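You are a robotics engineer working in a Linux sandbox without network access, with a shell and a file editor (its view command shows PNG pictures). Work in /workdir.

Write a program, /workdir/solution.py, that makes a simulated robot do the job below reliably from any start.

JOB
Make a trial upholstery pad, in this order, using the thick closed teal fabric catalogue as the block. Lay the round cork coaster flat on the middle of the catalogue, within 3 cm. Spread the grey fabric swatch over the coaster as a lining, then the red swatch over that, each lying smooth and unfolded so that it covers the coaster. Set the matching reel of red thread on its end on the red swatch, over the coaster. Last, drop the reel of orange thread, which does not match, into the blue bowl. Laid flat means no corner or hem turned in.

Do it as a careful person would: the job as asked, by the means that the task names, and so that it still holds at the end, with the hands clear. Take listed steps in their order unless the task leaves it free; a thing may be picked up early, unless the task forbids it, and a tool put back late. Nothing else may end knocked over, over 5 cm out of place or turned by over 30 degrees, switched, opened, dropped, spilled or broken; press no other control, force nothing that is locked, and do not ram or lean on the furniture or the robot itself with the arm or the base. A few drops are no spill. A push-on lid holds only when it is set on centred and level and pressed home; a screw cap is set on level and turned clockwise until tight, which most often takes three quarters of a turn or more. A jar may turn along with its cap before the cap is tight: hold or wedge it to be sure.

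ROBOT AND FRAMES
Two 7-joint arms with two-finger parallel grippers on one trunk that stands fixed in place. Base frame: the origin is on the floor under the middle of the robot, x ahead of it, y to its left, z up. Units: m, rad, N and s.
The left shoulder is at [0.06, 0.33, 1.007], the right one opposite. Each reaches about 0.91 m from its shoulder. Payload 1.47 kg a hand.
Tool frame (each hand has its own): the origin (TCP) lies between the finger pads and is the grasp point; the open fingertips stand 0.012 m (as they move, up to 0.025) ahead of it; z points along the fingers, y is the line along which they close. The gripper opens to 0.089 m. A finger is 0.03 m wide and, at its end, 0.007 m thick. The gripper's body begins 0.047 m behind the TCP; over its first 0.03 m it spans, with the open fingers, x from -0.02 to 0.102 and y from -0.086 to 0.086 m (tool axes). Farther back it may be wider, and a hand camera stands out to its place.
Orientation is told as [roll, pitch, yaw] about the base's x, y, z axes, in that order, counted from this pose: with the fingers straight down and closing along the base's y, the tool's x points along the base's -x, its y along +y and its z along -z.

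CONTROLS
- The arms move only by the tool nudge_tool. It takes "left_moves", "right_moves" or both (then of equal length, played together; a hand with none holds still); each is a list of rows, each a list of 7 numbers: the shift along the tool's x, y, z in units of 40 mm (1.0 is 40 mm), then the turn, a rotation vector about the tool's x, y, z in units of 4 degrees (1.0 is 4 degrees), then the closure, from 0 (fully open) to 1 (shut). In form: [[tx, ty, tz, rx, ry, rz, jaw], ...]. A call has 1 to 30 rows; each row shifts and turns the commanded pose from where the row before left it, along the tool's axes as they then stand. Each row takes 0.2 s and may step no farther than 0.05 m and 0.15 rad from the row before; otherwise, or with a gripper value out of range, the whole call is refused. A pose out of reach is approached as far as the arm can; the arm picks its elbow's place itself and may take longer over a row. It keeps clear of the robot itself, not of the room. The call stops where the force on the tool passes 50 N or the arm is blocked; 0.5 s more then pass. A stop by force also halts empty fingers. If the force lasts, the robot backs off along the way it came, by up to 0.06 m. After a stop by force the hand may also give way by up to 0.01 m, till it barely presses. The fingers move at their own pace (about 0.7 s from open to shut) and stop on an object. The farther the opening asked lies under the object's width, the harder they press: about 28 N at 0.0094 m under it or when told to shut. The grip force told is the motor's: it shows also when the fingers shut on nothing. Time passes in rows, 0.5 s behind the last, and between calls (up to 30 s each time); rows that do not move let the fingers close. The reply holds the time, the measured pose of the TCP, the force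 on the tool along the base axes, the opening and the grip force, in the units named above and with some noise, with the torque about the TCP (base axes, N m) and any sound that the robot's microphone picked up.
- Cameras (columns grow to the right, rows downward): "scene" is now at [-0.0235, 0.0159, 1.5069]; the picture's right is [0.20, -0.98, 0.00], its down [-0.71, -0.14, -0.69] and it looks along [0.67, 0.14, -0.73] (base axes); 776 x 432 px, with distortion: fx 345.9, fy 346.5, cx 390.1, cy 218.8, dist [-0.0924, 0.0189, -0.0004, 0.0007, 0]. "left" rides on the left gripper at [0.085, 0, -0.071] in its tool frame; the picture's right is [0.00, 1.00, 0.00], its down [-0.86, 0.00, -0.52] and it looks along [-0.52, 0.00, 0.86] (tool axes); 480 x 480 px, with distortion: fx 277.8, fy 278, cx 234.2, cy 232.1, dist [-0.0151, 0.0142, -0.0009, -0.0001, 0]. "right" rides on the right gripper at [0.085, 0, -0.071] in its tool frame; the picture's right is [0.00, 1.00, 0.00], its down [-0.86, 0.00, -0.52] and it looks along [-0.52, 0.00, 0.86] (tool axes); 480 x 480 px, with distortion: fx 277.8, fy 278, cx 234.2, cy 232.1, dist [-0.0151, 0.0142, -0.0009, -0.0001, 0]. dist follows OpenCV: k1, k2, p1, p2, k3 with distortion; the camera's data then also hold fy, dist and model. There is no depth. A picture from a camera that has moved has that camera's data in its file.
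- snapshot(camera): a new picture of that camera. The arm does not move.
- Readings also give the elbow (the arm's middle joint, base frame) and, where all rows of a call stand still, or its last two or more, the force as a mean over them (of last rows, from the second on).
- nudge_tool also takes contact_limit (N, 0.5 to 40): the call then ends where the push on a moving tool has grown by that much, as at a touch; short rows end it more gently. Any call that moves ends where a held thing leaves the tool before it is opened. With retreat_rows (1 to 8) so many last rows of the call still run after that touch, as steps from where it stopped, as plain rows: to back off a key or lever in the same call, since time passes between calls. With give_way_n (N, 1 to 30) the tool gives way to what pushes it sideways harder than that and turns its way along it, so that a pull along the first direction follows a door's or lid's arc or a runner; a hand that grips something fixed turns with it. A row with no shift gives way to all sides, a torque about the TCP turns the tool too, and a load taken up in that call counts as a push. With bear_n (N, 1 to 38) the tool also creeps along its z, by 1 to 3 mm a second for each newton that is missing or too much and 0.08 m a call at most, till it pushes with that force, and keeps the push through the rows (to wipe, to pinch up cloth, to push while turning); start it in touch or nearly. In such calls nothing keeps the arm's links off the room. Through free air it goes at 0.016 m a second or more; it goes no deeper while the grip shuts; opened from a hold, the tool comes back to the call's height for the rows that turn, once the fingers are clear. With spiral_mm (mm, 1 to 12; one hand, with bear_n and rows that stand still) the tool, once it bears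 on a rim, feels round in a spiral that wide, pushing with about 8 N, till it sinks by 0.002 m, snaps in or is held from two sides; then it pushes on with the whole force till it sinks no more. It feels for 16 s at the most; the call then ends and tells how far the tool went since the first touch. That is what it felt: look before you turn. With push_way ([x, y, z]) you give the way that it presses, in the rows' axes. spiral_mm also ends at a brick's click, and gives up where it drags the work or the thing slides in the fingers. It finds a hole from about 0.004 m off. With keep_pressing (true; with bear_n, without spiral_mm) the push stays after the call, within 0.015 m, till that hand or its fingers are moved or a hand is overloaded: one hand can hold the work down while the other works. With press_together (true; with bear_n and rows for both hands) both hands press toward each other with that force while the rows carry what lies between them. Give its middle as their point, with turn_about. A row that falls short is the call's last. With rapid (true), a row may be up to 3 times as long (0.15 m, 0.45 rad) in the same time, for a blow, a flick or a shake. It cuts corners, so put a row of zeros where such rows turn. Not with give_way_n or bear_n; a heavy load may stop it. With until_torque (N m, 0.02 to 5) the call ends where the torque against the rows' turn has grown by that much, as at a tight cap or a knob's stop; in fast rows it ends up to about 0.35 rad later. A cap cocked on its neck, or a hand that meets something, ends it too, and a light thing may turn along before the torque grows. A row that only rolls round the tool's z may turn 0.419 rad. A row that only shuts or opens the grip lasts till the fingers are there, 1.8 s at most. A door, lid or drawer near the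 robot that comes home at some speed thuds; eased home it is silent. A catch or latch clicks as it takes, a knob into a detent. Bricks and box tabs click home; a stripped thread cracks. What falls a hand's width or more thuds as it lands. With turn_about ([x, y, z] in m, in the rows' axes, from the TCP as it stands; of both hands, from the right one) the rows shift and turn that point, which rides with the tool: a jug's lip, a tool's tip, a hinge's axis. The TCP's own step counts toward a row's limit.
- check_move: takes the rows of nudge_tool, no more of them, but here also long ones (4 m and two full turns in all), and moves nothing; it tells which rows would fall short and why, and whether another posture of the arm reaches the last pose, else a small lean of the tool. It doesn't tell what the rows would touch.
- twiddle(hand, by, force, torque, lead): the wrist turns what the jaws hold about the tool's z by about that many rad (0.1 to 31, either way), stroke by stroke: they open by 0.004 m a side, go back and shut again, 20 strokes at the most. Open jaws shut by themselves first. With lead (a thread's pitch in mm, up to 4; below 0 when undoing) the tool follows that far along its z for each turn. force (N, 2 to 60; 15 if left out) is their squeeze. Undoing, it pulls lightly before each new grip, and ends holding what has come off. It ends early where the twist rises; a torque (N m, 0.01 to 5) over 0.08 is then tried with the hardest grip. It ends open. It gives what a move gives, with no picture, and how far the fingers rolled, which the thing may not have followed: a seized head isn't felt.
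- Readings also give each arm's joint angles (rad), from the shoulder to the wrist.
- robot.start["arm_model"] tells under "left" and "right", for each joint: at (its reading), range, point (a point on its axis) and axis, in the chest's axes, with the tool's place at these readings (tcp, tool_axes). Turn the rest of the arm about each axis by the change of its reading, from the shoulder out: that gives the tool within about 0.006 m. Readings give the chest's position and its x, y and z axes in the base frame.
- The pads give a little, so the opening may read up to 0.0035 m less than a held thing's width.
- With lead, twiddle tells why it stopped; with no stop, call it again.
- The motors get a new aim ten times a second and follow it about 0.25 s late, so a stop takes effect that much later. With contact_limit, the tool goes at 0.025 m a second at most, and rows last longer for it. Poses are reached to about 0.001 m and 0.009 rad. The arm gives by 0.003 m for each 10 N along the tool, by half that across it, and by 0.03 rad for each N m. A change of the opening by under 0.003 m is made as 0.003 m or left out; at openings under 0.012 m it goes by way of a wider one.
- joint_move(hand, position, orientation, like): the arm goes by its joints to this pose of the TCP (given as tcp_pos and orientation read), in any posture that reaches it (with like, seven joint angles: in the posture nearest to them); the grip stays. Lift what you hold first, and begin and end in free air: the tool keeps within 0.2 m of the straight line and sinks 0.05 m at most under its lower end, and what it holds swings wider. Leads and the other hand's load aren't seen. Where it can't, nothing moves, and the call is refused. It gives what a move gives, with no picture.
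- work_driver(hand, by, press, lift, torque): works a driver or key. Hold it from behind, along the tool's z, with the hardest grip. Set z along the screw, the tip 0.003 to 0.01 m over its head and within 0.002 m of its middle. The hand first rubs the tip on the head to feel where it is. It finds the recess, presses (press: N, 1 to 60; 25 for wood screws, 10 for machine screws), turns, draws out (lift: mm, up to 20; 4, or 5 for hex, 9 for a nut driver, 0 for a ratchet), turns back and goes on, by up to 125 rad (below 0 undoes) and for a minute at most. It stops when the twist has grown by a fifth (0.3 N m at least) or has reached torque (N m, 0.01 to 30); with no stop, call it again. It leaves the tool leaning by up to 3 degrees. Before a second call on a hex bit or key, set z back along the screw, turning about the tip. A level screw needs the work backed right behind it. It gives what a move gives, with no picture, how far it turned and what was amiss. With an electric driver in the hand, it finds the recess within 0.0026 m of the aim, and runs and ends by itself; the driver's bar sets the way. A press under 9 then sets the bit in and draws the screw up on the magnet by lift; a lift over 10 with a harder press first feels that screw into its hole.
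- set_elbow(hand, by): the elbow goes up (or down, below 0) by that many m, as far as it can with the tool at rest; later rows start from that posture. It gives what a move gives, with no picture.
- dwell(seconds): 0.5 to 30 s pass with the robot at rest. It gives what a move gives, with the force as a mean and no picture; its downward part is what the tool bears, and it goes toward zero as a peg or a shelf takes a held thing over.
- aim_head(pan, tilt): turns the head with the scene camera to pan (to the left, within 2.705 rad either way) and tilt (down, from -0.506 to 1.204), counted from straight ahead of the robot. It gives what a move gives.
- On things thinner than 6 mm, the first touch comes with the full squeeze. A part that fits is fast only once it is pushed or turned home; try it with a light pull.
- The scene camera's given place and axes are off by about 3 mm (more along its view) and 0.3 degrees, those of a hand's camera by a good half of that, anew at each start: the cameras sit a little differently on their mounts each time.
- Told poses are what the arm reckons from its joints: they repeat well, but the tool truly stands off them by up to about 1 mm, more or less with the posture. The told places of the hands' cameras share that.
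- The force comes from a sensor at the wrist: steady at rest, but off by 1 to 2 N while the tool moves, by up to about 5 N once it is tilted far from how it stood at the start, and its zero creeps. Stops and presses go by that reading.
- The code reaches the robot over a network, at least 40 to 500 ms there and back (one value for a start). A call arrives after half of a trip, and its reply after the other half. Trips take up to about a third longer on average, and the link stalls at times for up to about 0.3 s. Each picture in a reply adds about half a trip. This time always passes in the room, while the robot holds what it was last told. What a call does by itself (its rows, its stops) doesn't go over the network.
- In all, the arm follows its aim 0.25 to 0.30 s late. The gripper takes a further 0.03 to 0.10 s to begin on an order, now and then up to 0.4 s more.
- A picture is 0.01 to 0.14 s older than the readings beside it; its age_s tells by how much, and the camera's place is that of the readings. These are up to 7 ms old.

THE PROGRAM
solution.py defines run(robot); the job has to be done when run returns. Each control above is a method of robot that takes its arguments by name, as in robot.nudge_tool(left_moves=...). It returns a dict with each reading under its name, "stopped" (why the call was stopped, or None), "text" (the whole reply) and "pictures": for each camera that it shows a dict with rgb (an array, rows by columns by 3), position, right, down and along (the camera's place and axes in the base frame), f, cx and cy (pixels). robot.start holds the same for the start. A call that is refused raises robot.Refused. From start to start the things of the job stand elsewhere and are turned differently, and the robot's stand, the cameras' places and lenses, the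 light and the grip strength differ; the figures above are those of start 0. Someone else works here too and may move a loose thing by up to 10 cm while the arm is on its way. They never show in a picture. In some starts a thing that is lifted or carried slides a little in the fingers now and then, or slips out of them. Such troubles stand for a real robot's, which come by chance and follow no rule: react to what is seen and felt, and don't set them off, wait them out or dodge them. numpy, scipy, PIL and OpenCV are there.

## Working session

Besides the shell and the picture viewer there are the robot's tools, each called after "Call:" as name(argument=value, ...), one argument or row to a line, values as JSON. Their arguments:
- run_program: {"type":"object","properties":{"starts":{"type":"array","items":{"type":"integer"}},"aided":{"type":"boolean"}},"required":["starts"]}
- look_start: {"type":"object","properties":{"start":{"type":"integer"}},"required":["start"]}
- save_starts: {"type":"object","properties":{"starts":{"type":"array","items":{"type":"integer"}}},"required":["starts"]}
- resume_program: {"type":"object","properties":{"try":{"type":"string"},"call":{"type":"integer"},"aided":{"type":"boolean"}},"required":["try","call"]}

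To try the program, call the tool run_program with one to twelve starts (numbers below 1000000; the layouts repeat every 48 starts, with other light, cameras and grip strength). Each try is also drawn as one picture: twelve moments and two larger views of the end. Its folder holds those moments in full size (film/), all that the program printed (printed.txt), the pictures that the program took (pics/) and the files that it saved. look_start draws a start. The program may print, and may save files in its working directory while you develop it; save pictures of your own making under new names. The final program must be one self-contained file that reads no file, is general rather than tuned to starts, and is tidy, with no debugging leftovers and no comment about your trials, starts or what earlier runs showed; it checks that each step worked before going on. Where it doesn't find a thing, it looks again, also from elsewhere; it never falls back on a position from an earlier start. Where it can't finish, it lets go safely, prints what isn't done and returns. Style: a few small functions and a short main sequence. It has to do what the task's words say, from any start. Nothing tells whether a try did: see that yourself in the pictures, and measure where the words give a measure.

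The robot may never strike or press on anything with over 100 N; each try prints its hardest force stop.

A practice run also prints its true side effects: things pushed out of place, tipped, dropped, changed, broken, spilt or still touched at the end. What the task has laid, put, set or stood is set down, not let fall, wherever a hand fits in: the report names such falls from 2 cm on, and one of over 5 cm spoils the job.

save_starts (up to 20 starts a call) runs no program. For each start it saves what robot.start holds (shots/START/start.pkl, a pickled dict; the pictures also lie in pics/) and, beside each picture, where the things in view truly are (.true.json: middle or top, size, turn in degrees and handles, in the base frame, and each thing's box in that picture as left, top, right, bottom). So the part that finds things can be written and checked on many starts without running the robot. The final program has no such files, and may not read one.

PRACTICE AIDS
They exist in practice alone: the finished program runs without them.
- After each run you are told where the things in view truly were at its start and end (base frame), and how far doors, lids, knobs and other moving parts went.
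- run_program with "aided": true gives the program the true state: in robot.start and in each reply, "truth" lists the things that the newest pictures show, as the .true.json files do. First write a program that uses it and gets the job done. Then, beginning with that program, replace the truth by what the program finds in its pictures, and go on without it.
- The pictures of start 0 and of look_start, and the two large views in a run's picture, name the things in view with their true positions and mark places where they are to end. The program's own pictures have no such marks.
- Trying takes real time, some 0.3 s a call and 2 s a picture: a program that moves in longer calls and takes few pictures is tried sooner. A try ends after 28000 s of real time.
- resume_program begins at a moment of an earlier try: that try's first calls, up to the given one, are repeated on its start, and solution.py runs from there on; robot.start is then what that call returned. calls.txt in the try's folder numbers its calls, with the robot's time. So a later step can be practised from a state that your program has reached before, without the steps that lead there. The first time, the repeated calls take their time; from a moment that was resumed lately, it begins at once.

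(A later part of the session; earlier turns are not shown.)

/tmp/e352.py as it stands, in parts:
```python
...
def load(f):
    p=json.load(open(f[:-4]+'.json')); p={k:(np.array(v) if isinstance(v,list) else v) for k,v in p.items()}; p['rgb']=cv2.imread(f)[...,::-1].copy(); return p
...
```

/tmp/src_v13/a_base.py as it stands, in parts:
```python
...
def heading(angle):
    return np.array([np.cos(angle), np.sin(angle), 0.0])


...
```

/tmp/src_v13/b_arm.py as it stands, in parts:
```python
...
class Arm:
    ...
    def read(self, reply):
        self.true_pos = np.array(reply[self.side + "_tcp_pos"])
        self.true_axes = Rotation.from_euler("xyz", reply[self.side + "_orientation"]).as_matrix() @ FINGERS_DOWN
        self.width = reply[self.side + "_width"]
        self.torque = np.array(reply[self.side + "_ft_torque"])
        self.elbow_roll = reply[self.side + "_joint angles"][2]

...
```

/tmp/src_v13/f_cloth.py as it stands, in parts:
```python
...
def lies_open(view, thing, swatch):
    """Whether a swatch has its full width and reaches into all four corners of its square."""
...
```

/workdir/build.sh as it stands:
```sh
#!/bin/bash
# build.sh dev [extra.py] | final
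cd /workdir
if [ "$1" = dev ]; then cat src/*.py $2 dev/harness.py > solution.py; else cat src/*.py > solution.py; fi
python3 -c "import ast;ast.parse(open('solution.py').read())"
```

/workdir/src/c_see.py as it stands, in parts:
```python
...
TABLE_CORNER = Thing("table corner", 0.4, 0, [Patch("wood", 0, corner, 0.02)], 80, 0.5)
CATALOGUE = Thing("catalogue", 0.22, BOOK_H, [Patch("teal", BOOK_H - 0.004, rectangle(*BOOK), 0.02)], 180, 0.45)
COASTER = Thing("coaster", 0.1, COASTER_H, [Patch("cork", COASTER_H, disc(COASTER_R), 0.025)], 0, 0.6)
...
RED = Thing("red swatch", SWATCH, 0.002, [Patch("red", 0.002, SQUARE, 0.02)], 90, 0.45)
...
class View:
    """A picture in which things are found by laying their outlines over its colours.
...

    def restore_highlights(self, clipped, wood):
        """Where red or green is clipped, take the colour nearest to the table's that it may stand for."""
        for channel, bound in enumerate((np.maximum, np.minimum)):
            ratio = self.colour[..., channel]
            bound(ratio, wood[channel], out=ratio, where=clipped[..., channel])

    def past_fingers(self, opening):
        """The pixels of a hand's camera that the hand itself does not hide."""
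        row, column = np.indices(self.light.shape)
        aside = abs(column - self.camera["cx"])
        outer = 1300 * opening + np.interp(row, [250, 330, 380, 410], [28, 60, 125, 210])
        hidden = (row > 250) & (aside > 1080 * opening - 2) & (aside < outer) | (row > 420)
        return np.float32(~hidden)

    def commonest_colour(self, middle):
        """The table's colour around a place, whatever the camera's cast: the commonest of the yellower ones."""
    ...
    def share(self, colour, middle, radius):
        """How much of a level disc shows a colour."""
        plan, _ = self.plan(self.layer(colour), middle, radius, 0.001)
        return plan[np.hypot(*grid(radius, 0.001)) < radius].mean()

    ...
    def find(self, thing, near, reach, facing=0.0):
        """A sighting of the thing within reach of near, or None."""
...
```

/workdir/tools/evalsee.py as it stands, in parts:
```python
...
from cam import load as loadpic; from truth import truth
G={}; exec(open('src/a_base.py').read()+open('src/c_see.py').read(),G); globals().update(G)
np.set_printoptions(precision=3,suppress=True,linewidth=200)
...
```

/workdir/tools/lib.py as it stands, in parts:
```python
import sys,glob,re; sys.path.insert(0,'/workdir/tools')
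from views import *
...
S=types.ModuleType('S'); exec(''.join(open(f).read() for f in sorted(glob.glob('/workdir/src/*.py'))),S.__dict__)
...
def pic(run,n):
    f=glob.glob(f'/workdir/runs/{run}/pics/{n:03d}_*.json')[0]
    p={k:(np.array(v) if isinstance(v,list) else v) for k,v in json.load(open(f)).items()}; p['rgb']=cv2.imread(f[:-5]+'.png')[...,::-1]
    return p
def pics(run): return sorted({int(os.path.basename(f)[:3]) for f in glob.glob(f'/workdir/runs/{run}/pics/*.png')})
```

View /workdir/view/t.jpg

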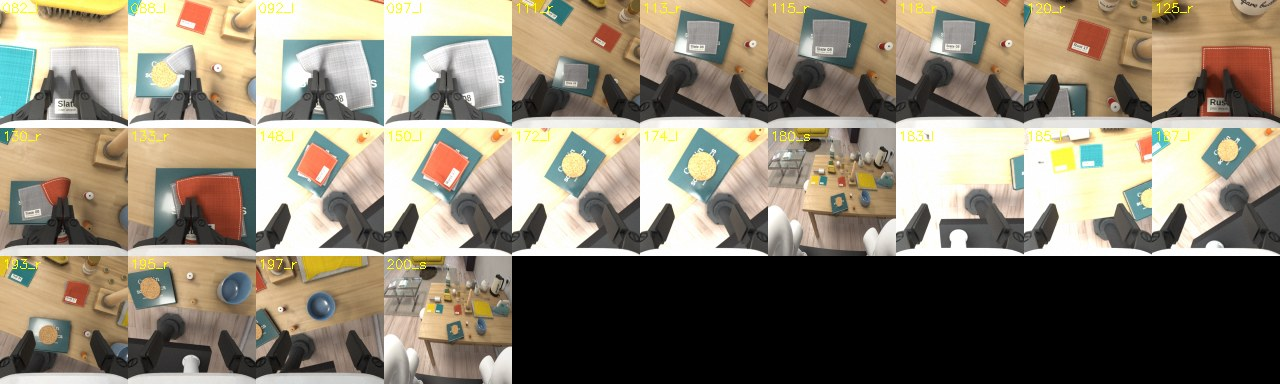

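```bash
cd /workdir && python3 - <<'EOF'
p='src/c_see.py'; s=open(p).read()
a=s.index('    def restore_highlights'); b=s.index('    def past_fingers')
s=s[:a]+'''    def restore_highlights(self, clipped, wood):
        """Take clipped red to be as bright as the table's, and clipped green to be no bluer than the table."""
        red, blue, light = np.moveaxis(self.colour, 2, 0)
        np.maximum(red, wood[0] + np.maximum(wood[2] - light, 0), out=red, where=clipped[..., 0])
        np.minimum(blue, wood[1], out=blue, where=clipped[..., 1])

'''+s[b:]
open(p,'w').write(s)
EOF
cat > /tmp/e4.py <<'EOF'
import sys,pickle,types; sys.path.insert(0,'/workdir/tools')
from lib import *
O=types.ModuleType('O'); exec(''.join(open(f).read() for f in sorted(glob.glob('/tmp/src_v13/*.py'))),O.__dict__)
wood=np.array([0.19,-0.3,5.568]); r='102_start352'
for n in (148,150):
    v=S.View(pic(r,n),wood,0.0888); f=v.find(S.RED._replace(least_score=0),np.array([0.52,-0.07,0.778]),0.04); print(n,f,S.lies_open(v,S.RED,f),'cork',v.share('cork',np.array([0.522,-0.073,0.784]),0.05))
for n in (172,174):
    v=S.View(pic(r,n),wood,0.0888); print(n,v.find(S.COASTER._replace(least_score=0),np.array([0.52,-0.07,0.778]),0.04).score,v.find(S.CATALOGUE._replace(least_score=0),np.array([0.52,-0.07,0.75]),0.04).score)
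for n in pics(r)[2:14]:
    p=pic(r,n)
    if p['rgb'].shape[1]!=480: continue
    v=S.View(p,wood,0.0888); print(n,'coaster %.2f corner %.2f'%(v.find(S.COASTER._replace(least_score=0),np.array([0.58,0.33,0.75]),0.15).score,v.find(S.TABLE_CORNER._replace(least_score=0),np.array([0.44,0.47,0.75]),0.02).score))
for d in ['shots/2060','runs/043_start117','runs/041_start103','shots/2009','runs/100_start356','runs/014_start5']:
    fs=sorted(glob.glob(f'/workdir/{d}/pics/*scene.png')); f=fs[min(1,len(fs)-1)]
    p={k:(np.array(v) if isinstance(v,list) else v) for k,v in json.load(open(f[:-4]+'.json')).items()}; p['rgb']=cv2.imread(f)[...,::-1]
    a=np.arctan2(p['along'][1],p['along'][0]); mid=np.array([0.7*np.cos(a),0.7*np.sin(a),0.75])
    for M in (O,S):
        w=M.View(p,np.zeros(3)).commonest_colour(mid)
        if w[2]<S.GLARING: print(d,'not glaring',round(np.exp(w[2])-8)); break
        v=M.View(p,w); print(d,M.__name__,[ (t.name[:6],round(float(x.score),2),x.at[:2].round(2).tolist()) for t in (M.CATALOGUE,M.COASTER,M.GREY,M.RED,M.RED_REEL,M.ORANGE_REEL,M.BOWL) for x in [v.find(t._replace(least_score=0),mid-0.1*S.heading(a),0.7,a)]])
EOF
timeout 100 python3 /tmp/e4.py
```

```text
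148 Sighting(at=array([ 0.519, -0.07 ,  0.778]), turn=np.float64(0.3141592653589793), score=np.float64(0.658516826947448)) True cork 0.00022745355
150 Sighting(at=array([ 0.52 , -0.073,  0.778]), turn=np.float64(0.2617993877991494), score=np.float64(0.6915113223485037)) True cork 3.2341017e-05
172 0.8639486596176482 0.9432940531798408
174 0.7868721514688275 0.8599856302512876
11 coaster 0.04 corner 0.02
13 coaster 0.09 corner 0.00
16 coaster 0.81 corner 0.34
18 coaster 0.72 corner 0.67
20 coaster 0.51 corner 0.60
23 coaster 0.64 corner 0.85
25 coaster 0.39 corner 0.54
28 coaster 0.79 corner 0.32
33 coaster 0.27 corner 0.01
40 coaster 0.00 corner 0.00
42 coaster 0.78 corner 0.44
55 coaster 0.00 corner 0.00
shots/2060 not glaring 143
runs/043_start117 not glaring 186
runs/041_start103 not glaring 187
shots/2009 not glaring 151
runs/100_start356 not glaring 144
runs/014_start5 not glaring 144
```

```bash
cd /workdir && ./build.sh final && mkdir -p /tmp/src_v14 && cp src/*.py /tmp/src_v14/ && md5sum solution.py && cat /tmp/src_v13/*.py | diff - solution.py; awk 'length>120' solution.py | wc -l; grep -n "truth\|open(\|_log\|pickle" solution.py
```

```text
165a493d2c39b1db9f9f1c45ae2c7d81  solution.py
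255a256,257
> GLARING = np.log(236)               # a table that is brighter than this is over-exposed
> PLAIN_WOOD = (0.19, -0.30)          # its colour ratios where the camera cannot tell them
306c308,309
<         level = np.log(picture["rgb"].astype(np.float32) + 8)
---
>         rgb = picture["rgb"]
>         level = np.log(rgb.astype(np.float32) + 8)
308a312,315
>         white = (np.sort(rgb)[..., :2] > (110, 248)).all(axis=2)
>         if usual_wood[2] > GLARING:
>             white &= rgb[..., 2] > 246
>             self.restore_highlights(rgb > 248, usual_wood)
311c318
<         self.tint[(np.sort(picture["rgb"])[..., :2] > (110, 248)).all(axis=2)] = TINTS["white"][0]
---
>         self.tint[white] = TINTS["white"][0]
314a322,327
>     def restore_highlights(self, clipped, wood):
>         """Take clipped red to be as bright as the table's, and clipped green to be no bluer than the table."""
>         red, blue, light = np.moveaxis(self.colour, 2, 0)
>         np.maximum(red, wood[0] + np.maximum(wood[2] - light, 0), out=red, where=clipped[..., 0])
>         np.minimum(blue, wood[1], out=blue, where=clipped[..., 1])
> 
331c344,345
<         return np.median(samples[alike[alike.sum(axis=1).argmax()]], axis=0)
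---
>         wood = np.median(samples[alike[alike.sum(axis=1).argmax()]], axis=0)
>         return np.array([*PLAIN_WOOD, wood[2]]) if wood[2] > GLARING else wood
604,605c618,620
<             if close and close.score > 0.65 and gap(close.at, wide.at) < 0.03:
<                 return close
---
>             for look, tolerance in (close, 0.03), (wide, 0.015):
>                 if close and look.score > 0.65 and gap(close.at, wide.at) < tolerance:
>                     return look
0
779:def lies_open(view, thing, swatch):
960:    flat = lies_open(bench.latest_view, thing, swatch)
```

Call:
run_program(
  starts=[352,360,361,362,363,364,365,366,367,368,369,370],
)

```text
start 352: the program ran to its end; ended at 344 s after 189 calls; force stops 0; side effects: none; picture: runs/103_start352/film.png
truly, at the start (base frame, m): coaster middle [0.583, 0.29, 0.753], turned -127.0 degrees; fabric catalogue middle [0.519, -0.074, 0.764], turned -75.0 degrees; fabric swatch middle [0.796, 0.039, 0.751], its own corners [[0.729, 0.103, 0.751], [0.733, -0.026, 0.751], [0.862, -0.024, 0.751], [0.858, 0.105, 0.751]], 100% lying open; coaster top [0.583, 0.29, 0.756], turned -127.0 degrees; fabric swatch middle [0.796, -0.121, 0.751], its own corners [[0.734, -0.053, 0.752], [0.728, -0.182, 0.751], [0.857, -0.189, 0.751], [0.863, -0.06, 0.751]], 100% lying open; thread spool middle [0.599, -0.262, 0.771], turned -164.0 degrees; thread spool middle [0.482, -0.29, 0.771], turned -104.0 degrees; slop bowl middle [0.56, -0.465, 0.793], turned -39.0 degrees; fabric catalogue cover middle [0.522, -0.074, 0.776], turned to -0.0 degrees (shut 0.0, open 178.0)
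truly, at the end (base frame, m): fabric catalogue middle [0.519, -0.075, 0.764], turned -75.0 degrees; fabric swatch middle [0.521, -0.073, 0.783], its own corners [[0.432, -0.052, 0.779], [0.502, -0.161, 0.779], [0.61, -0.092, 0.779], [0.536, 0.015, 0.779]], 100% lying open; coaster top [0.522, -0.08, 0.784], turned -101.0 degrees; fabric swatch middle [0.526, -0.077, 0.785], its own corners [[0.446, -0.034, 0.781], [0.484, -0.157, 0.779], [0.607, -0.119, 0.779], [0.564, 0.003, 0.779]], 100% lying open; thread spool middle [0.523, -0.082, 0.808], turned -108.0 degrees; thread spool middle [0.559, -0.466, 0.777], turned -128.0 degrees; slop bowl middle [0.56, -0.465, 0.793], turned -39.0 degrees
truly, parts that move: fabric catalogue cover turns from 0 (shut) to 178 (open) degrees: -0 at the start, -0 to -0 on the way, -0 at the end; sewing drawer slides from 0 (shut) to 320 (open) mm: 0 at the start, 0 to 0 on the way, 0 at the end; sticky lint roll turns from 0 (shut) to 360 (open) degrees: -0 at the start, -0 to -0 on the way, -0 at the end; dial turns from 0 (shut) to 355 (open) degrees: 0 at the start, 0 to 0 on the way, 0 at the end; linen drawer slides from 0 (shut) to 320 (open) mm: 0 at the start, 0 to 0 on the way, 0 at the end

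start 360: the program ran to its end; ended at 318 s after 156 calls; force stops 0; side effects: none; picture: runs/103_start360/film.png
truly, at the start (base frame, m): coaster middle [0.498, 0.349, 0.753], turned -76.0 degrees; fabric catalogue middle [0.486, -0.081, 0.764], turned -93.0 degrees; fabric swatch middle [0.746, 0.039, 0.751], its own corners [[0.679, 0.103, 0.751], [0.683, -0.026, 0.751], [0.812, -0.024, 0.751], [0.808, 0.105, 0.751]], 100% lying open; coaster top [0.498, 0.349, 0.756], turned -76.0 degrees; fabric swatch middle [0.746, -0.121, 0.751], its own corners [[0.684, -0.053, 0.752], [0.678, -0.182, 0.751], [0.807, -0.189, 0.751], [0.813, -0.06, 0.751]], 100% lying open; thread spool middle [0.561, -0.369, 0.771], turned -107.0 degrees; thread spool middle [0.416, -0.383, 0.771], turned 13.0 degrees; slop bowl middle [0.463, -0.558, 0.793], turned 136.0 degrees; fabric catalogue cover middle [0.49, -0.081, 0.776], turned to -0.0 degrees (shut 0.0, open 178.0); spare sofa leg middle [0.75, -0.31, 0.879], turned -86.0 degrees
truly, at the end (base frame, m): fabric catalogue middle [0.486, -0.081, 0.764], turned -93.0 degrees; fabric swatch middle [0.484, -0.083, 0.783], its own corners [[0.551, -0.021, 0.779], [0.422, -0.018, 0.779], [0.416, -0.142, 0.779], [0.545, -0.149, 0.779]], 100% lying open; coaster top [0.489, -0.083, 0.784], turned -46.0 degrees; fabric swatch middle [0.483, -0.085, 0.785], its own corners [[0.41, -0.139, 0.781], [0.538, -0.157, 0.779], [0.555, -0.029, 0.781], [0.427, -0.016, 0.781]], 100% lying open; thread spool middle [0.489, -0.082, 0.808], turned -72.0 degrees; thread spool middle [0.462, -0.561, 0.777], turned 18.0 degrees; slop bowl middle [0.463, -0.558, 0.793], turned 136.0 degrees
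truly, parts that move: fabric catalogue cover turns from 0 (shut) to 178 (open) degrees: -0 at the start, -0 to -0 on the way, -0 at the end; sewing drawer slides from 0 (shut) to 320 (open) mm: 0 at the start, 0 to 0 on the way, 0 at the end; sticky lint roll turns from 0 (shut) to 360 (open) degrees: -0 at the start, -0 to -0 on the way, -0 at the end; dial turns from 0 (shut) to 355 (open) degrees: 0 at the start, 0 to 0 on the way, 0 at the end; linen drawer slides from 0 (shut) to 320 (open) mm: 0 at the start, 0 to 0 on the way, 0 at the end

start 361: the program ran to its end; ended at 361 s after 189 calls; force stops 0; side effects: none; picture: runs/103_start361/film.png
truly, at the start (base frame, m): coaster middle [0.504, 0.419, 0.753], turned -159.0 degrees; fabric catalogue middle [0.504, 0.053, 0.764], turned -176.0 degrees; fabric swatch middle [0.746, 0.139, 0.751], its own corners [[0.679, 0.203, 0.751], [0.683, 0.074, 0.751], [0.812, 0.076, 0.751], [0.808, 0.205, 0.751]], 100% lying open; coaster top [0.504, 0.419, 0.756], turned -159.0 degrees; fabric swatch middle [0.746, -0.021, 0.751], its own corners [[0.684, 0.047, 0.752], [0.678, -0.082, 0.751], [0.807, -0.089, 0.751], [0.813, 0.04, 0.751]], 100% lying open; thread spool middle [0.409, -0.237, 0.771], turned 72.0 degrees; thread spool middle [0.579, -0.118, 0.771], turned -35.0 degrees; slop bowl middle [0.452, -0.388, 0.793], turned -14.0 degrees; fabric catalogue cover middle [0.504, 0.05, 0.776], turned to -0.0 degrees (shut 0.0, open 178.0)
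truly, at the end (base frame, m): fabric catalogue middle [0.504, 0.053, 0.764], turned -176.0 degrees; fabric swatch middle [0.511, 0.055, 0.783], its own corners [[0.433, 0.1, 0.779], [0.468, -0.024, 0.779], [0.591, 0.013, 0.779], [0.547, 0.135, 0.779]], 100% lying open; coaster top [0.507, 0.055, 0.784], turned -136.0 degrees; fabric swatch middle [0.505, 0.056, 0.785], its own corners [[0.444, 0.124, 0.779], [0.439, -0.005, 0.779], [0.568, -0.01, 0.779], [0.568, 0.119, 0.779]], 100% lying open; thread spool middle [0.511, 0.053, 0.808], turned 137.0 degrees; thread spool middle [0.452, -0.384, 0.777], turned -59.0 degrees; slop bowl middle [0.452, -0.388, 0.793], turned -14.0 degrees
truly, parts that move: fabric catalogue cover turns from 0 (shut) to 178 (open) degrees: -0 at the start, -0 to -0 on the way, -0 at the end; sewing drawer slides from 0 (shut) to 320 (open) mm: 0 at the start, 0 to 0 on the way, 0 at the end; sticky lint roll turns from 0 (shut) to 360 (open) degrees: -0 at the start, -0 to -0 on the way, -0 at the end; dial turns from 0 (shut) to 355 (open) degrees: 0 at the start, 0 to 0 on the way, 0 at the end; linen drawer slides from 0 (shut) to 320 (open) mm: 0 at the start, 0 to 0 on the way, 0 at the end

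start 362: the program ran to its end; ended at 307 s after 152 calls; force stops 0; side effects: none; picture: runs/103_start362/film.png
truly, at the start (base frame, m): coaster middle [0.568, 0.347, 0.753], turned 118.0 degrees; fabric catalogue middle [0.538, 0.074, 0.764], turned 177.0 degrees; fabric swatch middle [0.796, 0.089, 0.751], its own corners [[0.729, 0.153, 0.751], [0.733, 0.024, 0.751], [0.862, 0.026, 0.751], [0.858, 0.155, 0.751]], 100% lying open; coaster top [0.568, 0.347, 0.756], turned 118.0 degrees; fabric swatch middle [0.796, -0.071, 0.751], its own corners [[0.734, -0.003, 0.752], [0.728, -0.132, 0.751], [0.857, -0.139, 0.751], [0.863, -0.01, 0.751]], 100% lying open; thread spool middle [0.641, -0.126, 0.771], turned 144.0 degrees; thread spool middle [0.584, -0.209, 0.771], turned -145.0 degrees; slop bowl middle [0.584, -0.496, 0.793], turned -134.0 degrees; fabric catalogue cover middle [0.538, 0.071, 0.776], turned to -0.0 degrees (shut 0.0, open 178.0); spare sofa leg middle [0.8, -0.26, 0.879], turned -86.0 degrees
truly, at the end (base frame, m): fabric catalogue middle [0.538, 0.074, 0.764], turned 177.0 degrees; fabric swatch middle [0.532, 0.073, 0.783], its own corners [[0.6, 0.135, 0.779], [0.471, 0.139, 0.779], [0.464, 0.014, 0.779], [0.593, 0.006, 0.779]], 100% lying open; coaster top [0.54, 0.073, 0.784], turned 136.0 degrees; fabric swatch middle [0.536, 0.075, 0.785], its own corners [[0.478, 0.004, 0.78], [0.606, 0.02, 0.779], [0.592, 0.146, 0.779], [0.464, 0.127, 0.78]], 100% lying open; thread spool middle [0.539, 0.073, 0.808], turned 180.0 degrees; thread spool middle [0.585, -0.495, 0.777], turned -168.0 degrees; slop bowl middle [0.584, -0.496, 0.793], turned -134.0 degrees
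truly, parts that move: fabric catalogue cover turns from 0 (shut) to 178 (open) degrees: -0 at the start, -0 to -0 on the way, -0 at the end; sewing drawer slides from 0 (shut) to 320 (open) mm: 0 at the start, 0 to 0 on the way, 0 at the end; sticky lint roll turns from 0 (shut) to 360 (open) degrees: -0 at the start, -0 to -0 on the way, -0 at the end; dial turns from 0 (shut) to 355 (open) degrees: 0 at the start, 0 to 0 on the way, 0 at the end; linen drawer slides from 0 (shut) to 320 (open) mm: 0 at the start, 0 to 0 on the way, 0 at the end

start 363: the program ran to its end; ended at 347 s after 180 calls; force stops 0; side effects: none; picture: runs/103_start363/film.png
truly, at the start (base frame, m): coaster middle [0.631, 0.316, 0.753], turned -122.0 degrees; fabric catalogue middle [0.546, 0.03, 0.764], turned 31.0 degrees; fabric swatch middle [0.796, 0.089, 0.751], its own corners [[0.729, 0.153, 0.751], [0.733, 0.024, 0.751], [0.862, 0.026, 0.751], [0.858, 0.155, 0.751]], 100% lying open; coaster top [0.631, 0.316, 0.756], turned -122.0 degrees; fabric swatch middle [0.796, -0.071, 0.751], its own corners [[0.734, -0.003, 0.752], [0.728, -0.132, 0.751], [0.857, -0.139, 0.751], [0.863, -0.01, 0.751]], 100% lying open; thread spool middle [0.475, -0.248, 0.771], turned -154.0 degrees; thread spool middle [0.62, -0.33, 0.771], turned -24.0 degrees; slop bowl middle [0.567, -0.474, 0.793], turned 125.0 degrees; fabric catalogue cover middle [0.544, 0.033, 0.776], turned to -0.0 degrees (shut 0.0, open 178.0)
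truly, at the end (base frame, m): fabric catalogue middle [0.546, 0.03, 0.764], turned 31.0 degrees; fabric swatch middle [0.545, 0.033, 0.783], its own corners [[0.56, 0.124, 0.779], [0.456, 0.046, 0.779], [0.529, -0.056, 0.779], [0.634, 0.019, 0.779]], 100% lying open; coaster top [0.549, 0.03, 0.784], turned -101.0 degrees; fabric swatch middle [0.545, 0.031, 0.785], its own corners [[0.455, 0.044, 0.781], [0.533, -0.058, 0.78], [0.636, 0.02, 0.781], [0.554, 0.12, 0.781]], 100% lying open; thread spool middle [0.548, 0.029, 0.808], turned -114.0 degrees; thread spool middle [0.563, -0.471, 0.777], turned -5.0 degrees; slop bowl middle [0.567, -0.474, 0.793], turned 125.0 degrees
truly, parts that move: fabric catalogue cover turns from 0 (shut) to 178 (open) degrees: -0 at the start, -0 to -0 on the way, -0 at the end; sewing drawer slides from 0 (shut) to 320 (open) mm: 0 at the start, 0 to 0 on the way, 0 at the end; sticky lint roll turns from 0 (shut) to 360 (open) degrees: -0 at the start, -0 to -0 on the way, -0 at the end; dial turns from 0 (shut) to 355 (open) degrees: 0 at the start, 0 to 0 on the way, 0 at the end; linen drawer slides from 0 (shut) to 320 (open) mm: 0 at the start, 0 to 0 on the way, 0 at the end

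start 364: the program ran to its end; ended at 324 s after 193 calls; force stops 0; side effects: none; picture: runs/103_start364/film.png
truly, at the start (base frame, m): coaster middle [0.661, 0.385, 0.753], turned 10.0 degrees; fabric catalogue middle [0.574, 0.146, 0.764], turned -126.0 degrees; fabric swatch middle [0.796, 0.039, 0.751], its own corners [[0.729, 0.103, 0.751], [0.733, -0.026, 0.751], [0.862, -0.024, 0.751], [0.858, 0.105, 0.751]], 100% lying open; coaster top [0.661, 0.385, 0.756], turned 10.0 degrees; fabric swatch middle [0.796, -0.121, 0.751], its own corners [[0.734, -0.052, 0.752], [0.728, -0.182, 0.751], [0.857, -0.189, 0.751], [0.863, -0.059, 0.751]], 100% lying open; thread spool middle [0.463, -0.383, 0.771], turned -70.0 degrees; thread spool middle [0.496, -0.227, 0.771], turned 119.0 degrees; slop bowl middle [0.622, -0.251, 0.793], turned 35.0 degrees; fabric catalogue cover middle [0.577, 0.144, 0.776], turned to -0.0 degrees (shut 0.0, open 178.0)
truly, at the end (base frame, m): fabric catalogue middle [0.574, 0.146, 0.764], turned -126.0 degrees; fabric swatch middle [0.574, 0.145, 0.783], its own corners [[0.482, 0.14, 0.779], [0.579, 0.055, 0.779], [0.665, 0.151, 0.779], [0.565, 0.233, 0.779]], 100% lying open; coaster top [0.578, 0.147, 0.784], turned 25.0 degrees; fabric swatch middle [0.576, 0.149, 0.785], its own corners [[0.486, 0.133, 0.781], [0.594, 0.061, 0.78], [0.664, 0.168, 0.779], [0.554, 0.236, 0.779]], 100% lying open; thread spool middle [0.58, 0.144, 0.808], turned -33.0 degrees; thread spool middle [0.623, -0.248, 0.777], turned 111.0 degrees; slop bowl middle [0.622, -0.251, 0.793], turned 35.0 degrees
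truly, parts that move: fabric catalogue cover turns from 0 (shut) to 178 (open) degrees: -0 at the start, -0 to -0 on the way, -0 at the end; sewing drawer slides from 0 (shut) to 320 (open) mm: 0 at the start, 0 to 0 on the way, 0 at the end; sticky lint roll turns from 0 (shut) to 360 (open) degrees: -0 at the start, -0 to -0 on the way, -0 at the end; dial turns from 0 (shut) to 355 (open) degrees: 0 at the start, 0 to 0 on the way, 0 at the end

start 365: the program ran to its end; ended at 285 s after 157 calls; force stops 0; side effects: none; picture: runs/103_start365/film.png
truly, at the start (base frame, m): coaster middle [0.634, 0.163, 0.753], turned 176.0 degrees; fabric catalogue middle [0.554, -0.077, 0.764], turned -165.0 degrees; fabric swatch middle [0.796, 0.039, 0.751], its own corners [[0.729, 0.103, 0.751], [0.733, -0.026, 0.751], [0.862, -0.024, 0.751], [0.858, 0.105, 0.751]], 100% lying open; coaster top [0.634, 0.163, 0.756], turned 176.0 degrees; fabric swatch middle [0.796, -0.121, 0.751], its own corners [[0.734, -0.053, 0.752], [0.728, -0.182, 0.751], [0.857, -0.189, 0.751], [0.863, -0.06, 0.751]], 100% lying open; thread spool middle [0.564, -0.24, 0.771], turned 28.0 degrees; thread spool middle [0.65, -0.301, 0.771], turned 136.0 degrees; slop bowl middle [0.514, -0.62, 0.793], turned -13.0 degrees; fabric catalogue cover middle [0.555, -0.08, 0.776], turned to -0.0 degrees (shut 0.0, open 178.0)
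truly, at the end (base frame, m): fabric catalogue middle [0.554, -0.077, 0.764], turned -165.0 degrees; fabric swatch middle [0.562, -0.083, 0.783], its own corners [[0.473, -0.066, 0.779], [0.547, -0.172, 0.779], [0.652, -0.096, 0.779], [0.57, 0.005, 0.779]], 100% lying open; coaster top [0.556, -0.077, 0.784], turned -159.0 degrees; fabric swatch middle [0.56, -0.071, 0.785], its own corners [[0.481, -0.029, 0.779], [0.52, -0.151, 0.779], [0.642, -0.111, 0.781], [0.594, 0.009, 0.779]], 100% lying open; thread spool middle [0.557, -0.075, 0.808], turned 44.0 degrees; thread spool middle [0.516, -0.622, 0.777], turned 118.0 degrees; slop bowl middle [0.514, -0.62, 0.793], turned -13.0 degrees
truly, parts that move: fabric catalogue cover turns from 0 (shut) to 178 (open) degrees: -0 at the start, -0 to -0 on the way, -0 at the end; sewing drawer slides from 0 (shut) to 320 (open) mm: 0 at the start, 0 to 0 on the way, 0 at the end; sticky lint roll turns from 0 (shut) to 360 (open) degrees: -0 at the start, -0 to -0 on the way, -0 at the end; dial turns from 0 (shut) to 355 (open) degrees: 0 at the start, 0 to 0 on the way, 0 at the end; linen drawer slides from 0 (shut) to 320 (open) mm: 0 at the start, 0 to 0 on the way, 0 at the end; iron heat dial turns from 0 (shut) to 270 (open) degrees: 0 at the start, 0 to 0 on the way, 0 at the end

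start 366: the program ran to its end; ended at 308 s after 168 calls; force stops 0; side effects: none; picture: runs/103_start366/film.png
truly, at the start (base frame, m): coaster middle [0.462, 0.446, 0.753], turned -168.0 degrees; fabric catalogue middle [0.578, 0.021, 0.764], turned -91.0 degrees; fabric swatch middle [0.746, 0.139, 0.751], its own corners [[0.679, 0.203, 0.751], [0.683, 0.074, 0.751], [0.812, 0.076, 0.751], [0.808, 0.205, 0.751]], 100% lying open; coaster top [0.462, 0.446, 0.756], turned -168.0 degrees; fabric swatch middle [0.746, -0.021, 0.751], its own corners [[0.684, 0.047, 0.752], [0.678, -0.082, 0.751], [0.807, -0.089, 0.751], [0.813, 0.04, 0.751]], 100% lying open; thread spool middle [0.558, -0.228, 0.771], turned -67.0 degrees; thread spool middle [0.407, -0.056, 0.771], turned 120.0 degrees; slop bowl middle [0.569, -0.442, 0.793], turned 79.0 degrees; fabric catalogue cover middle [0.581, 0.021, 0.776], turned to -0.0 degrees (shut 0.0, open 178.0); spare sofa leg middle [0.75, -0.21, 0.879], turned -86.0 degrees; spare corner block middle [0.75, -0.21, 0.769], turned -86.0 degrees
truly, at the end (base frame, m): fabric catalogue middle [0.578, 0.021, 0.764], turned -91.0 degrees; fabric swatch middle [0.578, 0.022, 0.783], its own corners [[0.504, 0.077, 0.779], [0.525, -0.05, 0.779], [0.649, -0.034, 0.779], [0.632, 0.095, 0.779]], 100% lying open; coaster top [0.577, 0.022, 0.784], turned -140.0 degrees; fabric swatch middle [0.578, 0.02, 0.785], its own corners [[0.503, 0.074, 0.781], [0.527, -0.053, 0.78], [0.649, -0.035, 0.781], [0.63, 0.093, 0.781]], 100% lying open; thread spool middle [0.574, 0.021, 0.808], turned -45.0 degrees; thread spool middle [0.581, -0.448, 0.77], turned 69.0 degrees; slop bowl middle [0.569, -0.442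, 0.793], turned 79.0 degrees
truly, parts that move: fabric catalogue cover turns from 0 (shut) to 178 (open) degrees: -0 at the start, -0 to -0 on the way, -0 at the end; sewing drawer slides from 0 (shut) to 320 (open) mm: 0 at the start, 0 to 0 on the way, 0 at the end; sticky lint roll turns from 0 (shut) to 360 (open) degrees: -0 at the start, -0 to -0 on the way, -0 at the end; dial turns from 0 (shut) to 355 (open) degrees: 0 at the start, 0 to 0 on the way, 0 at the end; linen drawer slides from 0 (shut) to 320 (open) mm: 0 at the start, 0 to 0 on the way, 0 at the end; iron heat dial turns from 0 (shut) to 270 (open) degrees: 0 at the start, 0 to 0 on the way, 0 at the end

start 367: the program ran to its end; ended at 336 s after 166 calls; force stops 0; side effects: none; picture: runs/103_start367/film.png
truly, at the start (base frame, m): coaster middle [0.611, 0.249, 0.753], turned -14.0 degrees; fabric catalogue middle [0.58, 0.042, 0.764], turned -74.0 degrees; fabric swatch middle [0.796, 0.089, 0.751], its own corners [[0.729, 0.153, 0.751], [0.733, 0.024, 0.751], [0.862, 0.026, 0.751], [0.858, 0.155, 0.751]], 100% lying open; coaster top [0.611, 0.249, 0.756], turned -14.0 degrees; fabric swatch middle [0.796, -0.071, 0.751], its own corners [[0.734, -0.002, 0.752], [0.728, -0.132, 0.751], [0.857, -0.139, 0.751], [0.863, -0.009, 0.751]], 100% lying open; thread spool middle [0.483, -0.275, 0.771], turned -178.0 degrees; thread spool middle [0.591, -0.292, 0.771], turned -52.0 degrees; slop bowl middle [0.527, -0.473, 0.793], turned 140.0 degrees; fabric catalogue cover middle [0.583, 0.043, 0.776], turned to -0.0 degrees (shut 0.0, open 178.0)
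truly, at the end (base frame, m): fabric catalogue middle [0.58, 0.042, 0.764], turned -74.0 degrees; fabric swatch middle [0.576, 0.038, 0.783], its own corners [[0.497, 0.086, 0.779], [0.529, -0.04, 0.779], [0.654, -0.008, 0.779], [0.619, 0.116, 0.779]], 100% lying open; coaster top [0.577, 0.036, 0.784], turned 24.0 degrees; fabric swatch middle [0.578, 0.042, 0.785], its own corners [[0.491, 0.066, 0.779], [0.556, -0.045, 0.78], [0.667, 0.021, 0.779], [0.595, 0.128, 0.779]], 100% lying open; thread spool middle [0.58, 0.037, 0.808], turned -152.0 degrees; thread spool middle [0.53, -0.473, 0.777], turned -83.0 degrees; slop bowl middle [0.527, -0.473, 0.793], turned 140.0 degrees
truly, parts that move: fabric catalogue cover turns from 0 (shut) to 178 (open) degrees: -0 at the start, -0 to -0 on the way, -0 at the end; sewing drawer slides from 0 (shut) to 320 (open) mm: 0 at the start, 0 to 0 on the way, 0 at the end; sticky lint roll turns from 0 (shut) to 360 (open) degrees: -0 at the start, -0 to -0 on the way, -0 at the end; dial turns from 0 (shut) to 355 (open) degrees: 0 at the start, 0 to 0 on the way, 0 at the end; linen drawer slides from 0 (shut) to 320 (open) mm: 0 at the start, 0 to 0 on the way, 0 at the end

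start 368: the program ran to its end; ended at 308 s after 170 calls; force stops 0; side effects: none; picture: runs/103_start368/film.png
truly, at the start (base frame, m): coaster middle [0.612, 0.442, 0.753], turned -15.0 degrees; fabric catalogue middle [0.548, 0.061, 0.764], turned -78.0 degrees; fabric swatch middle [0.796, 0.089, 0.751], its own corners [[0.729, 0.153, 0.751], [0.733, 0.024, 0.751], [0.862, 0.026, 0.751], [0.858, 0.155, 0.751]], 100% lying open; coaster top [0.612, 0.442, 0.756], turned -15.0 degrees; fabric swatch middle [0.796, -0.071, 0.751], its own corners [[0.734, -0.002, 0.752], [0.728, -0.132, 0.751], [0.857, -0.139, 0.751], [0.863, -0.009, 0.751]], 100% lying open; thread spool middle [0.497, -0.121, 0.771], turned 20.0 degrees; thread spool middle [0.604, -0.219, 0.771], turned -20.0 degrees; slop bowl middle [0.593, -0.523, 0.793], turned 166.0 degrees; fabric catalogue cover middle [0.551, 0.061, 0.776], turned to -0.0 degrees (shut 0.0, open 178.0)
truly, at the end (base frame, m): fabric catalogue middle [0.548, 0.061, 0.764], turned -78.0 degrees; fabric swatch middle [0.546, 0.067, 0.783], its own corners [[0.463, 0.107, 0.779], [0.507, -0.015, 0.779], [0.628, 0.028, 0.779], [0.582, 0.149, 0.779]], 100% lying open; coaster top [0.549, 0.062, 0.784], turned 15.0 degrees; fabric swatch middle [0.546, 0.067, 0.785], its own corners [[0.47, 0.117, 0.781], [0.498, -0.009, 0.78], [0.623, 0.02, 0.781], [0.588, 0.144, 0.781]], 100% lying open; thread spool middle [0.549, 0.063, 0.808], turned 32.0 degrees; thread spool middle [0.593, -0.524, 0.777], turned -29.0 degrees; slop bowl middle [0.593, -0.523, 0.793], turned 166.0 degrees
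truly, parts that move: fabric catalogue cover turns from 0 (shut) to 178 (open) degrees: -0 at the start, -0 to -0 on the way, -0 at the end; sewing drawer slides from 0 (shut) to 320 (open) mm: 0 at the start, 0 to 0 on the way, 0 at the end; sticky lint roll turns from 0 (shut) to 360 (open) degrees: -0 at the start, -0 to -0 on the way, -0 at the end; dial turns from 0 (shut) to 355 (open) degrees: 0 at the start, 0 to 0 on the way, 0 at the end; linen drawer slides from 0 (shut) to 320 (open) mm: 0 at the start, 0 to 0 on the way, 0 at the end; iron heat dial turns from 0 (shut) to 270 (open) degrees: 0 at the start, 0 to 0 on the way, 0 at the end

start 369: the program ran to its end; ended at 312 s after 161 calls; force stops 0; side effects: none; picture: runs/103_start369/film.png
truly, at the start (base frame, m): coaster middle [0.63, 0.405, 0.753], turned -122.0 degrees; fabric catalogue middle [0.545, 0.043, 0.764], turned -152.0 degrees; fabric swatch middle [0.796, 0.089, 0.751], its own corners [[0.729, 0.153, 0.751], [0.733, 0.024, 0.751], [0.862, 0.026, 0.751], [0.858, 0.155, 0.751]], 100% lying open; coaster top [0.63, 0.405, 0.756], turned -122.0 degrees; fabric swatch middle [0.796, -0.071, 0.751], its own corners [[0.734, -0.003, 0.752], [0.728, -0.132, 0.751], [0.857, -0.139, 0.751], [0.863, -0.01, 0.751]], 100% lying open; thread spool middle [0.478, -0.122, 0.771], turned -57.0 degrees; thread spool middle [0.614, -0.15, 0.771], turned -77.0 degrees; slop bowl middle [0.553, -0.564, 0.793], turned -124.0 degrees; fabric catalogue cover middle [0.547, 0.04, 0.776], turned to -0.0 degrees (shut 0.0, open 178.0)
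truly, at the end (base frame, m): fabric catalogue middle [0.545, 0.043, 0.764], turned -152.0 degrees; fabric swatch middle [0.534, 0.035, 0.783], its own corners [[0.553, 0.125, 0.779], [0.446, 0.053, 0.779], [0.513, -0.052, 0.779], [0.622, 0.017, 0.779]], 100% lying open; coaster top [0.545, 0.043, 0.784], turned -99.0 degrees; fabric swatch middle [0.542, 0.047, 0.785], its own corners [[0.451, 0.059, 0.781], [0.531, -0.042, 0.781], [0.632, 0.037, 0.779], [0.55, 0.136, 0.779]], 100% lying open; thread spool middle [0.543, 0.045, 0.808], turned -105.0 degrees; thread spool middle [0.554, -0.563, 0.777], turned -125.0 degrees; slop bowl middle [0.553, -0.564, 0.793], turned -124.0 degrees
truly, parts that move: fabric catalogue cover turns from 0 (shut) to 178 (open) degrees: -0 at the start, -0 to -0 on the way, -0 at the end; sewing drawer slides from 0 (shut) to 320 (open) mm: 0 at the start, 0 to 0 on the way, 0 at the end; sticky lint roll turns from 0 (shut) to 360 (open) degrees: -0 at the start, -0 to -0 on the way, -0 at the end; dial turns from 0 (shut) to 355 (open) degrees: 0 at the start, 0 to 0 on the way, 0 at the end; linen drawer slides from 0 (shut) to 320 (open) mm: 0 at the start, 0 to 0 on the way, 0 at the end; iron heat dial turns from 0 (shut) to 270 (open) degrees: 0 at the start, 0 to 0 on the way, 0 at the end

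start 370: the program ran to its end; ended at 391 s after 192 calls; force stops 0; side effects: none; picture: runs/103_start370/film.png
truly, at the start (base frame, m): coaster middle [0.517, 0.38, 0.753], turned 85.0 degrees; fabric catalogue middle [0.587, -0.053, 0.764], turned -159.0 degrees; fabric swatch middle [0.796, 0.039, 0.751], its own corners [[0.729, 0.103, 0.751], [0.733, -0.026, 0.751], [0.862, -0.024, 0.751], [0.858, 0.105, 0.751]], 100% lying open; coaster top [0.517, 0.38, 0.756], turned 85.0 degrees; fabric swatch middle [0.796, -0.121, 0.751], its own corners [[0.734, -0.052, 0.752], [0.728, -0.182, 0.751], [0.857, -0.189, 0.751], [0.863, -0.059, 0.751]], 100% lying open; thread spool middle [0.689, -0.359, 0.771], turned -135.0 degrees; thread spool middle [0.561, -0.388, 0.771], turned 176.0 degrees; slop bowl middle [0.58, -0.581, 0.793], turned 174.0 degrees; fabric catalogue cover middle [0.589, -0.056, 0.776], turned to -0.0 degrees (shut 0.0, open 178.0)
truly, at the end (base frame, m): fabric catalogue middle [0.587, -0.053, 0.764], turned -159.0 degrees; fabric swatch middle [0.594, -0.056, 0.783], its own corners [[0.511, -0.018, 0.779], [0.557, -0.136, 0.779], [0.674, -0.098, 0.779], [0.632, 0.024, 0.779]], 100% lying open; coaster top [0.593, -0.053, 0.784], turned 107.0 degrees; fabric swatch middle [0.593, -0.047, 0.786], its own corners [[0.508, -0.015, 0.781], [0.563, -0.132, 0.781], [0.678, -0.077, 0.779], [0.619, 0.038, 0.779]], 100% lying open; thread spool middle [0.593, -0.049, 0.808], turned -105.0 degrees; thread spool middle [0.582, -0.581, 0.777], turned 160.0 degrees; slop bowl middle [0.58, -0.581, 0.793], turned 174.0 degrees
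truly, parts that move: fabric catalogue cover turns from 0 (shut) to 178 (open) degrees: -0 at the start, -0 to -0 on the way, -0 at the end; sewing drawer slides from 0 (shut) to 320 (open) mm: 0 at the start, 0 to 0 on the way, 0 at the end; sticky lint roll turns from 0 (shut) to 360 (open) degrees: -0 at the start, -0 to -0 on the way, -0 at the end; dial turns from 0 (shut) to 355 (open) degrees: 0 at the start, 0 to 0 on the way, 0 at the end; linen drawer slides from 0 (shut) to 320 (open) mm: 0 at the start, 0 to 0 on the way, 0 at the end; iron heat dial turns from 0 (shut) to 270 (open) degrees: 0 at the start, 0 to 0 on the way, 0 at the end
```

```bash
cd /workdir && cat > /tmp/meas.py <<'EOF'
import numpy as np
# start: catalogue, coaster, reel, grey corners, red corners
D={
352:((.519,-.075),(.522,-.08),(.523,-.082),[.432,-.052,.502,-.161,.61,-.092,.536,.015],[.446,-.034,.484,-.157,.607,-.119,.564,.003]),
360:((.486,-.081),(.489,-.083),(.489,-.082),[.551,-.021,.422,-.018,.416,-.142,.545,-.149],[.41,-.139,.538,-.157,.555,-.029,.427,-.016]),
361:((.504,.053),(.507,.055),(.511,.053),[.433,.1,.468,-.024,.591,.013,.547,.135],[.444,.124,.439,-.005,.568,-.01,.568,.119]),
362:((.538,.074),(.54,.073),(.539,.073),[.6,.135,.471,.139,.464,.014,.593,.006],[.478,.004,.606,.02,.592,.146,.464,.127]),
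363:((.546,.03),(.549,.03),(.548,.029),[.56,.124,.456,.046,.529,-.056,.634,.019],[.455,.044,.533,-.058,.636,.02,.554,.12]),
364:((.574,.146),(.578,.147),(.58,.144),[.482,.14,.579,.055,.665,.151,.565,.233],[.486,.133,.594,.061,.664,.168,.554,.236]),
365:((.554,-.077),(.556,-.077),(.557,-.075),[.473,-.066,.547,-.172,.652,-.096,.57,.005],[.481,-.029,.52,-.151,.642,-.111,.594,.009]),
366:((.578,.021),(.577,.022),(.574,.021),[.504,.077,.525,-.05,.649,-.034,.632,.095],[.503,.074,.527,-.053,.649,-.035,.63,.093]),
367:((.58,.042),(.577,.036),(.58,.037),[.497,.086,.529,-.04,.654,-.008,.619,.116],[.491,.066,.556,-.045,.667,.021,.595,.128]),
368:((.548,.061),(.549,.062),(.549,.063),[.463,.107,.507,-.015,.628,.028,.582,.149],[.47,.117,.498,-.009,.623,.02,.588,.144]),
369:((.545,.043),(.545,.043),(.543,.045),[.553,.125,.446,.053,.513,-.052,.622,.017],[.451,.059,.531,-.042,.632,.037,.55,.136]),
370:((.587,-.053),(.593,-.053),(.593,-.049),[.511,-.018,.557,-.136,.674,-.098,.632,.024],[.508,-.015,.563,-.132,.678,-.077,.619,.038]),
348:((.599,-.044),(.601,-.049),(.603,-.048),[.522,.004,.549,-.123,.675,-.097,.645,.029],[.528,-.005,.562,-.13,.683,-.101,.653,.025]),
349:((.472,.098),(.472,.097),(.472,.095),[.536,.158,.408,.162,.401,.036,.53,.03],[.412,.037,.541,.034,.539,.163,.41,.153]),
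350:((.497,.068),(.497,.07),(.499,.07),[.48,.164,.409,.056,.507,-.015,.584,.088],[.404,.067,.502,-.016,.585,.082,.484,.163]),
351:((.472,.448),(.473,.453),(.473,.456),[.395,.419,.513,.367,.567,.481,.45,.536],[.39,.42,.508,.366,.563,.478,.447,.535]),
353:((.582,.278),(.585,.276),(.587,.276),[.52,.33,.534,.202,.657,.211,.649,.34],[.535,.356,.508,.23,.634,.205,.654,.332]),
354:((.587,-.09),(.592,-.09),(.59,-.092),[.628,-.013,.506,-.054,.542,-.173,.666,-.136],[.511,-.051,.552,-.173,.671,-.137,.634,-.014]),
355:((.621,-.177),(.623,-.179),(.622,-.18),[.671,-.108,.545,-.136,.575,-.262,.699,-.227],[.538,-.15,.594,-.267,.708,-.215,.656,-.099]),
356:((.536,.103),(.538,.102),(.541,.103),[.593,.172,.465,.158,.475,.033,.604,.044],[.495,.023,.62,.056,.588,.18,.464,.144]),
357:((.532,-.018),(.537,-.017),(.534,-.019),[.492,.057,.457,-.067,.579,-.102,.608,.024],[.449,-.048,.568,-.099,.617,.02,.496,.064]),
358:((.501,.151),(.501,.151),(.503,.147),[.432,.201,.447,.073,.572,.085,.56,.213],[.439,.204,.454,.076,.575,.084,.567,.213]),
359:((.556,.046),(.558,.045),(.558,.043),[.525,.133,.478,.013,.592,-.036,.643,.083],[.462,.036,.567,-.038,.642,.064,.535,.137]),
}
n=np.linalg.norm
for s,(b,c,r,*sw) in D.items():
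    b,c,r=map(np.array,(b,c,r)); m=[]
    for q in sw:
        q=np.reshape(q,(4,2)); e=np.roll(q,-1,0)-q; d=c-q
        m.append(1000*((abs(e[:,0]*d[:,1]-e[:,1]*d[:,0])/n(e,axis=1)).min()-0.05))
    print(s,'coaster off %.0f mm, reel off %.0f mm, cover margin grey %.1f red %.1f mm'%(1000*n(b-c),1000*n(r-c),*m))
EOF
python3 /tmp/meas.py; python3 tools/pads.py 103; md5sum solution.py
```

```text
352 coaster off 6 mm, reel off 2 mm, cover margin grey 7.5 red 9.0 mm
360 coaster off 4 mm, reel off 1 mm, cover margin grey 9.0 red 8.3 mm
361 coaster off 4 mm, reel off 4 mm, cover margin grey 9.0 red 11.0 mm
362 coaster off 2 mm, reel off 1 mm, cover margin grey 6.6 red 9.7 mm
363 coaster off 3 mm, reel off 1 mm, cover margin grey 8.4 red 10.5 mm
364 coaster off 4 mm, reel off 4 mm, cover margin grey 8.3 red 10.5 mm
365 coaster off 2 mm, reel off 2 mm, cover margin grey 7.9 red 6.8 mm
366 coaster off 1 mm, reel off 3 mm, cover margin grey 13.0 red 12.4 mm
367 coaster off 7 mm, reel off 3 mm, cover margin grey 11.7 red 8.9 mm
368 coaster off 1 mm, reel off 1 mm, cover margin grey 8.5 red 7.6 mm
369 coaster off 0 mm, reel off 3 mm, cover margin grey 0.9 red 8.3 mm
370 coaster off 6 mm, reel off 4 mm, cover margin grey 10.0 red 8.3 mm
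348 coaster off 5 mm, reel off 2 mm, cover margin grey 10.9 red 8.9 mm
349 coaster off 1 mm, reel off 2 mm, cover margin grey 11.1 red 10.6 mm
350 coaster off 2 mm, reel off 2 mm, cover margin grey 8.9 red 9.4 mm
351 coaster off 5 mm, reel off 3 mm, cover margin grey 6.1 red 9.7 mm
353 coaster off 4 mm, reel off 2 mm, cover margin grey 8.7 red 9.4 mm
354 coaster off 5 mm, reel off 3 mm, cover margin grey 7.1 red 10.7 mm
355 coaster off 3 mm, reel off 1 mm, cover margin grey 8.9 red 10.3 mm
356 coaster off 2 mm, reel off 3 mm, cover margin grey 10.8 red 11.0 mm
357 coaster off 5 mm, reel off 4 mm, cover margin grey 8.9 red 9.9 mm
358 coaster off 0 mm, reel off 4 mm, cover margin grey 6.2 red 5.4 mm
359 coaster off 2 mm, reel off 2 mm, cover margin grey 11.0 red 6.4 mm
165a493d2c39b1db9f9f1c45ae2c7d81  solution.py
```

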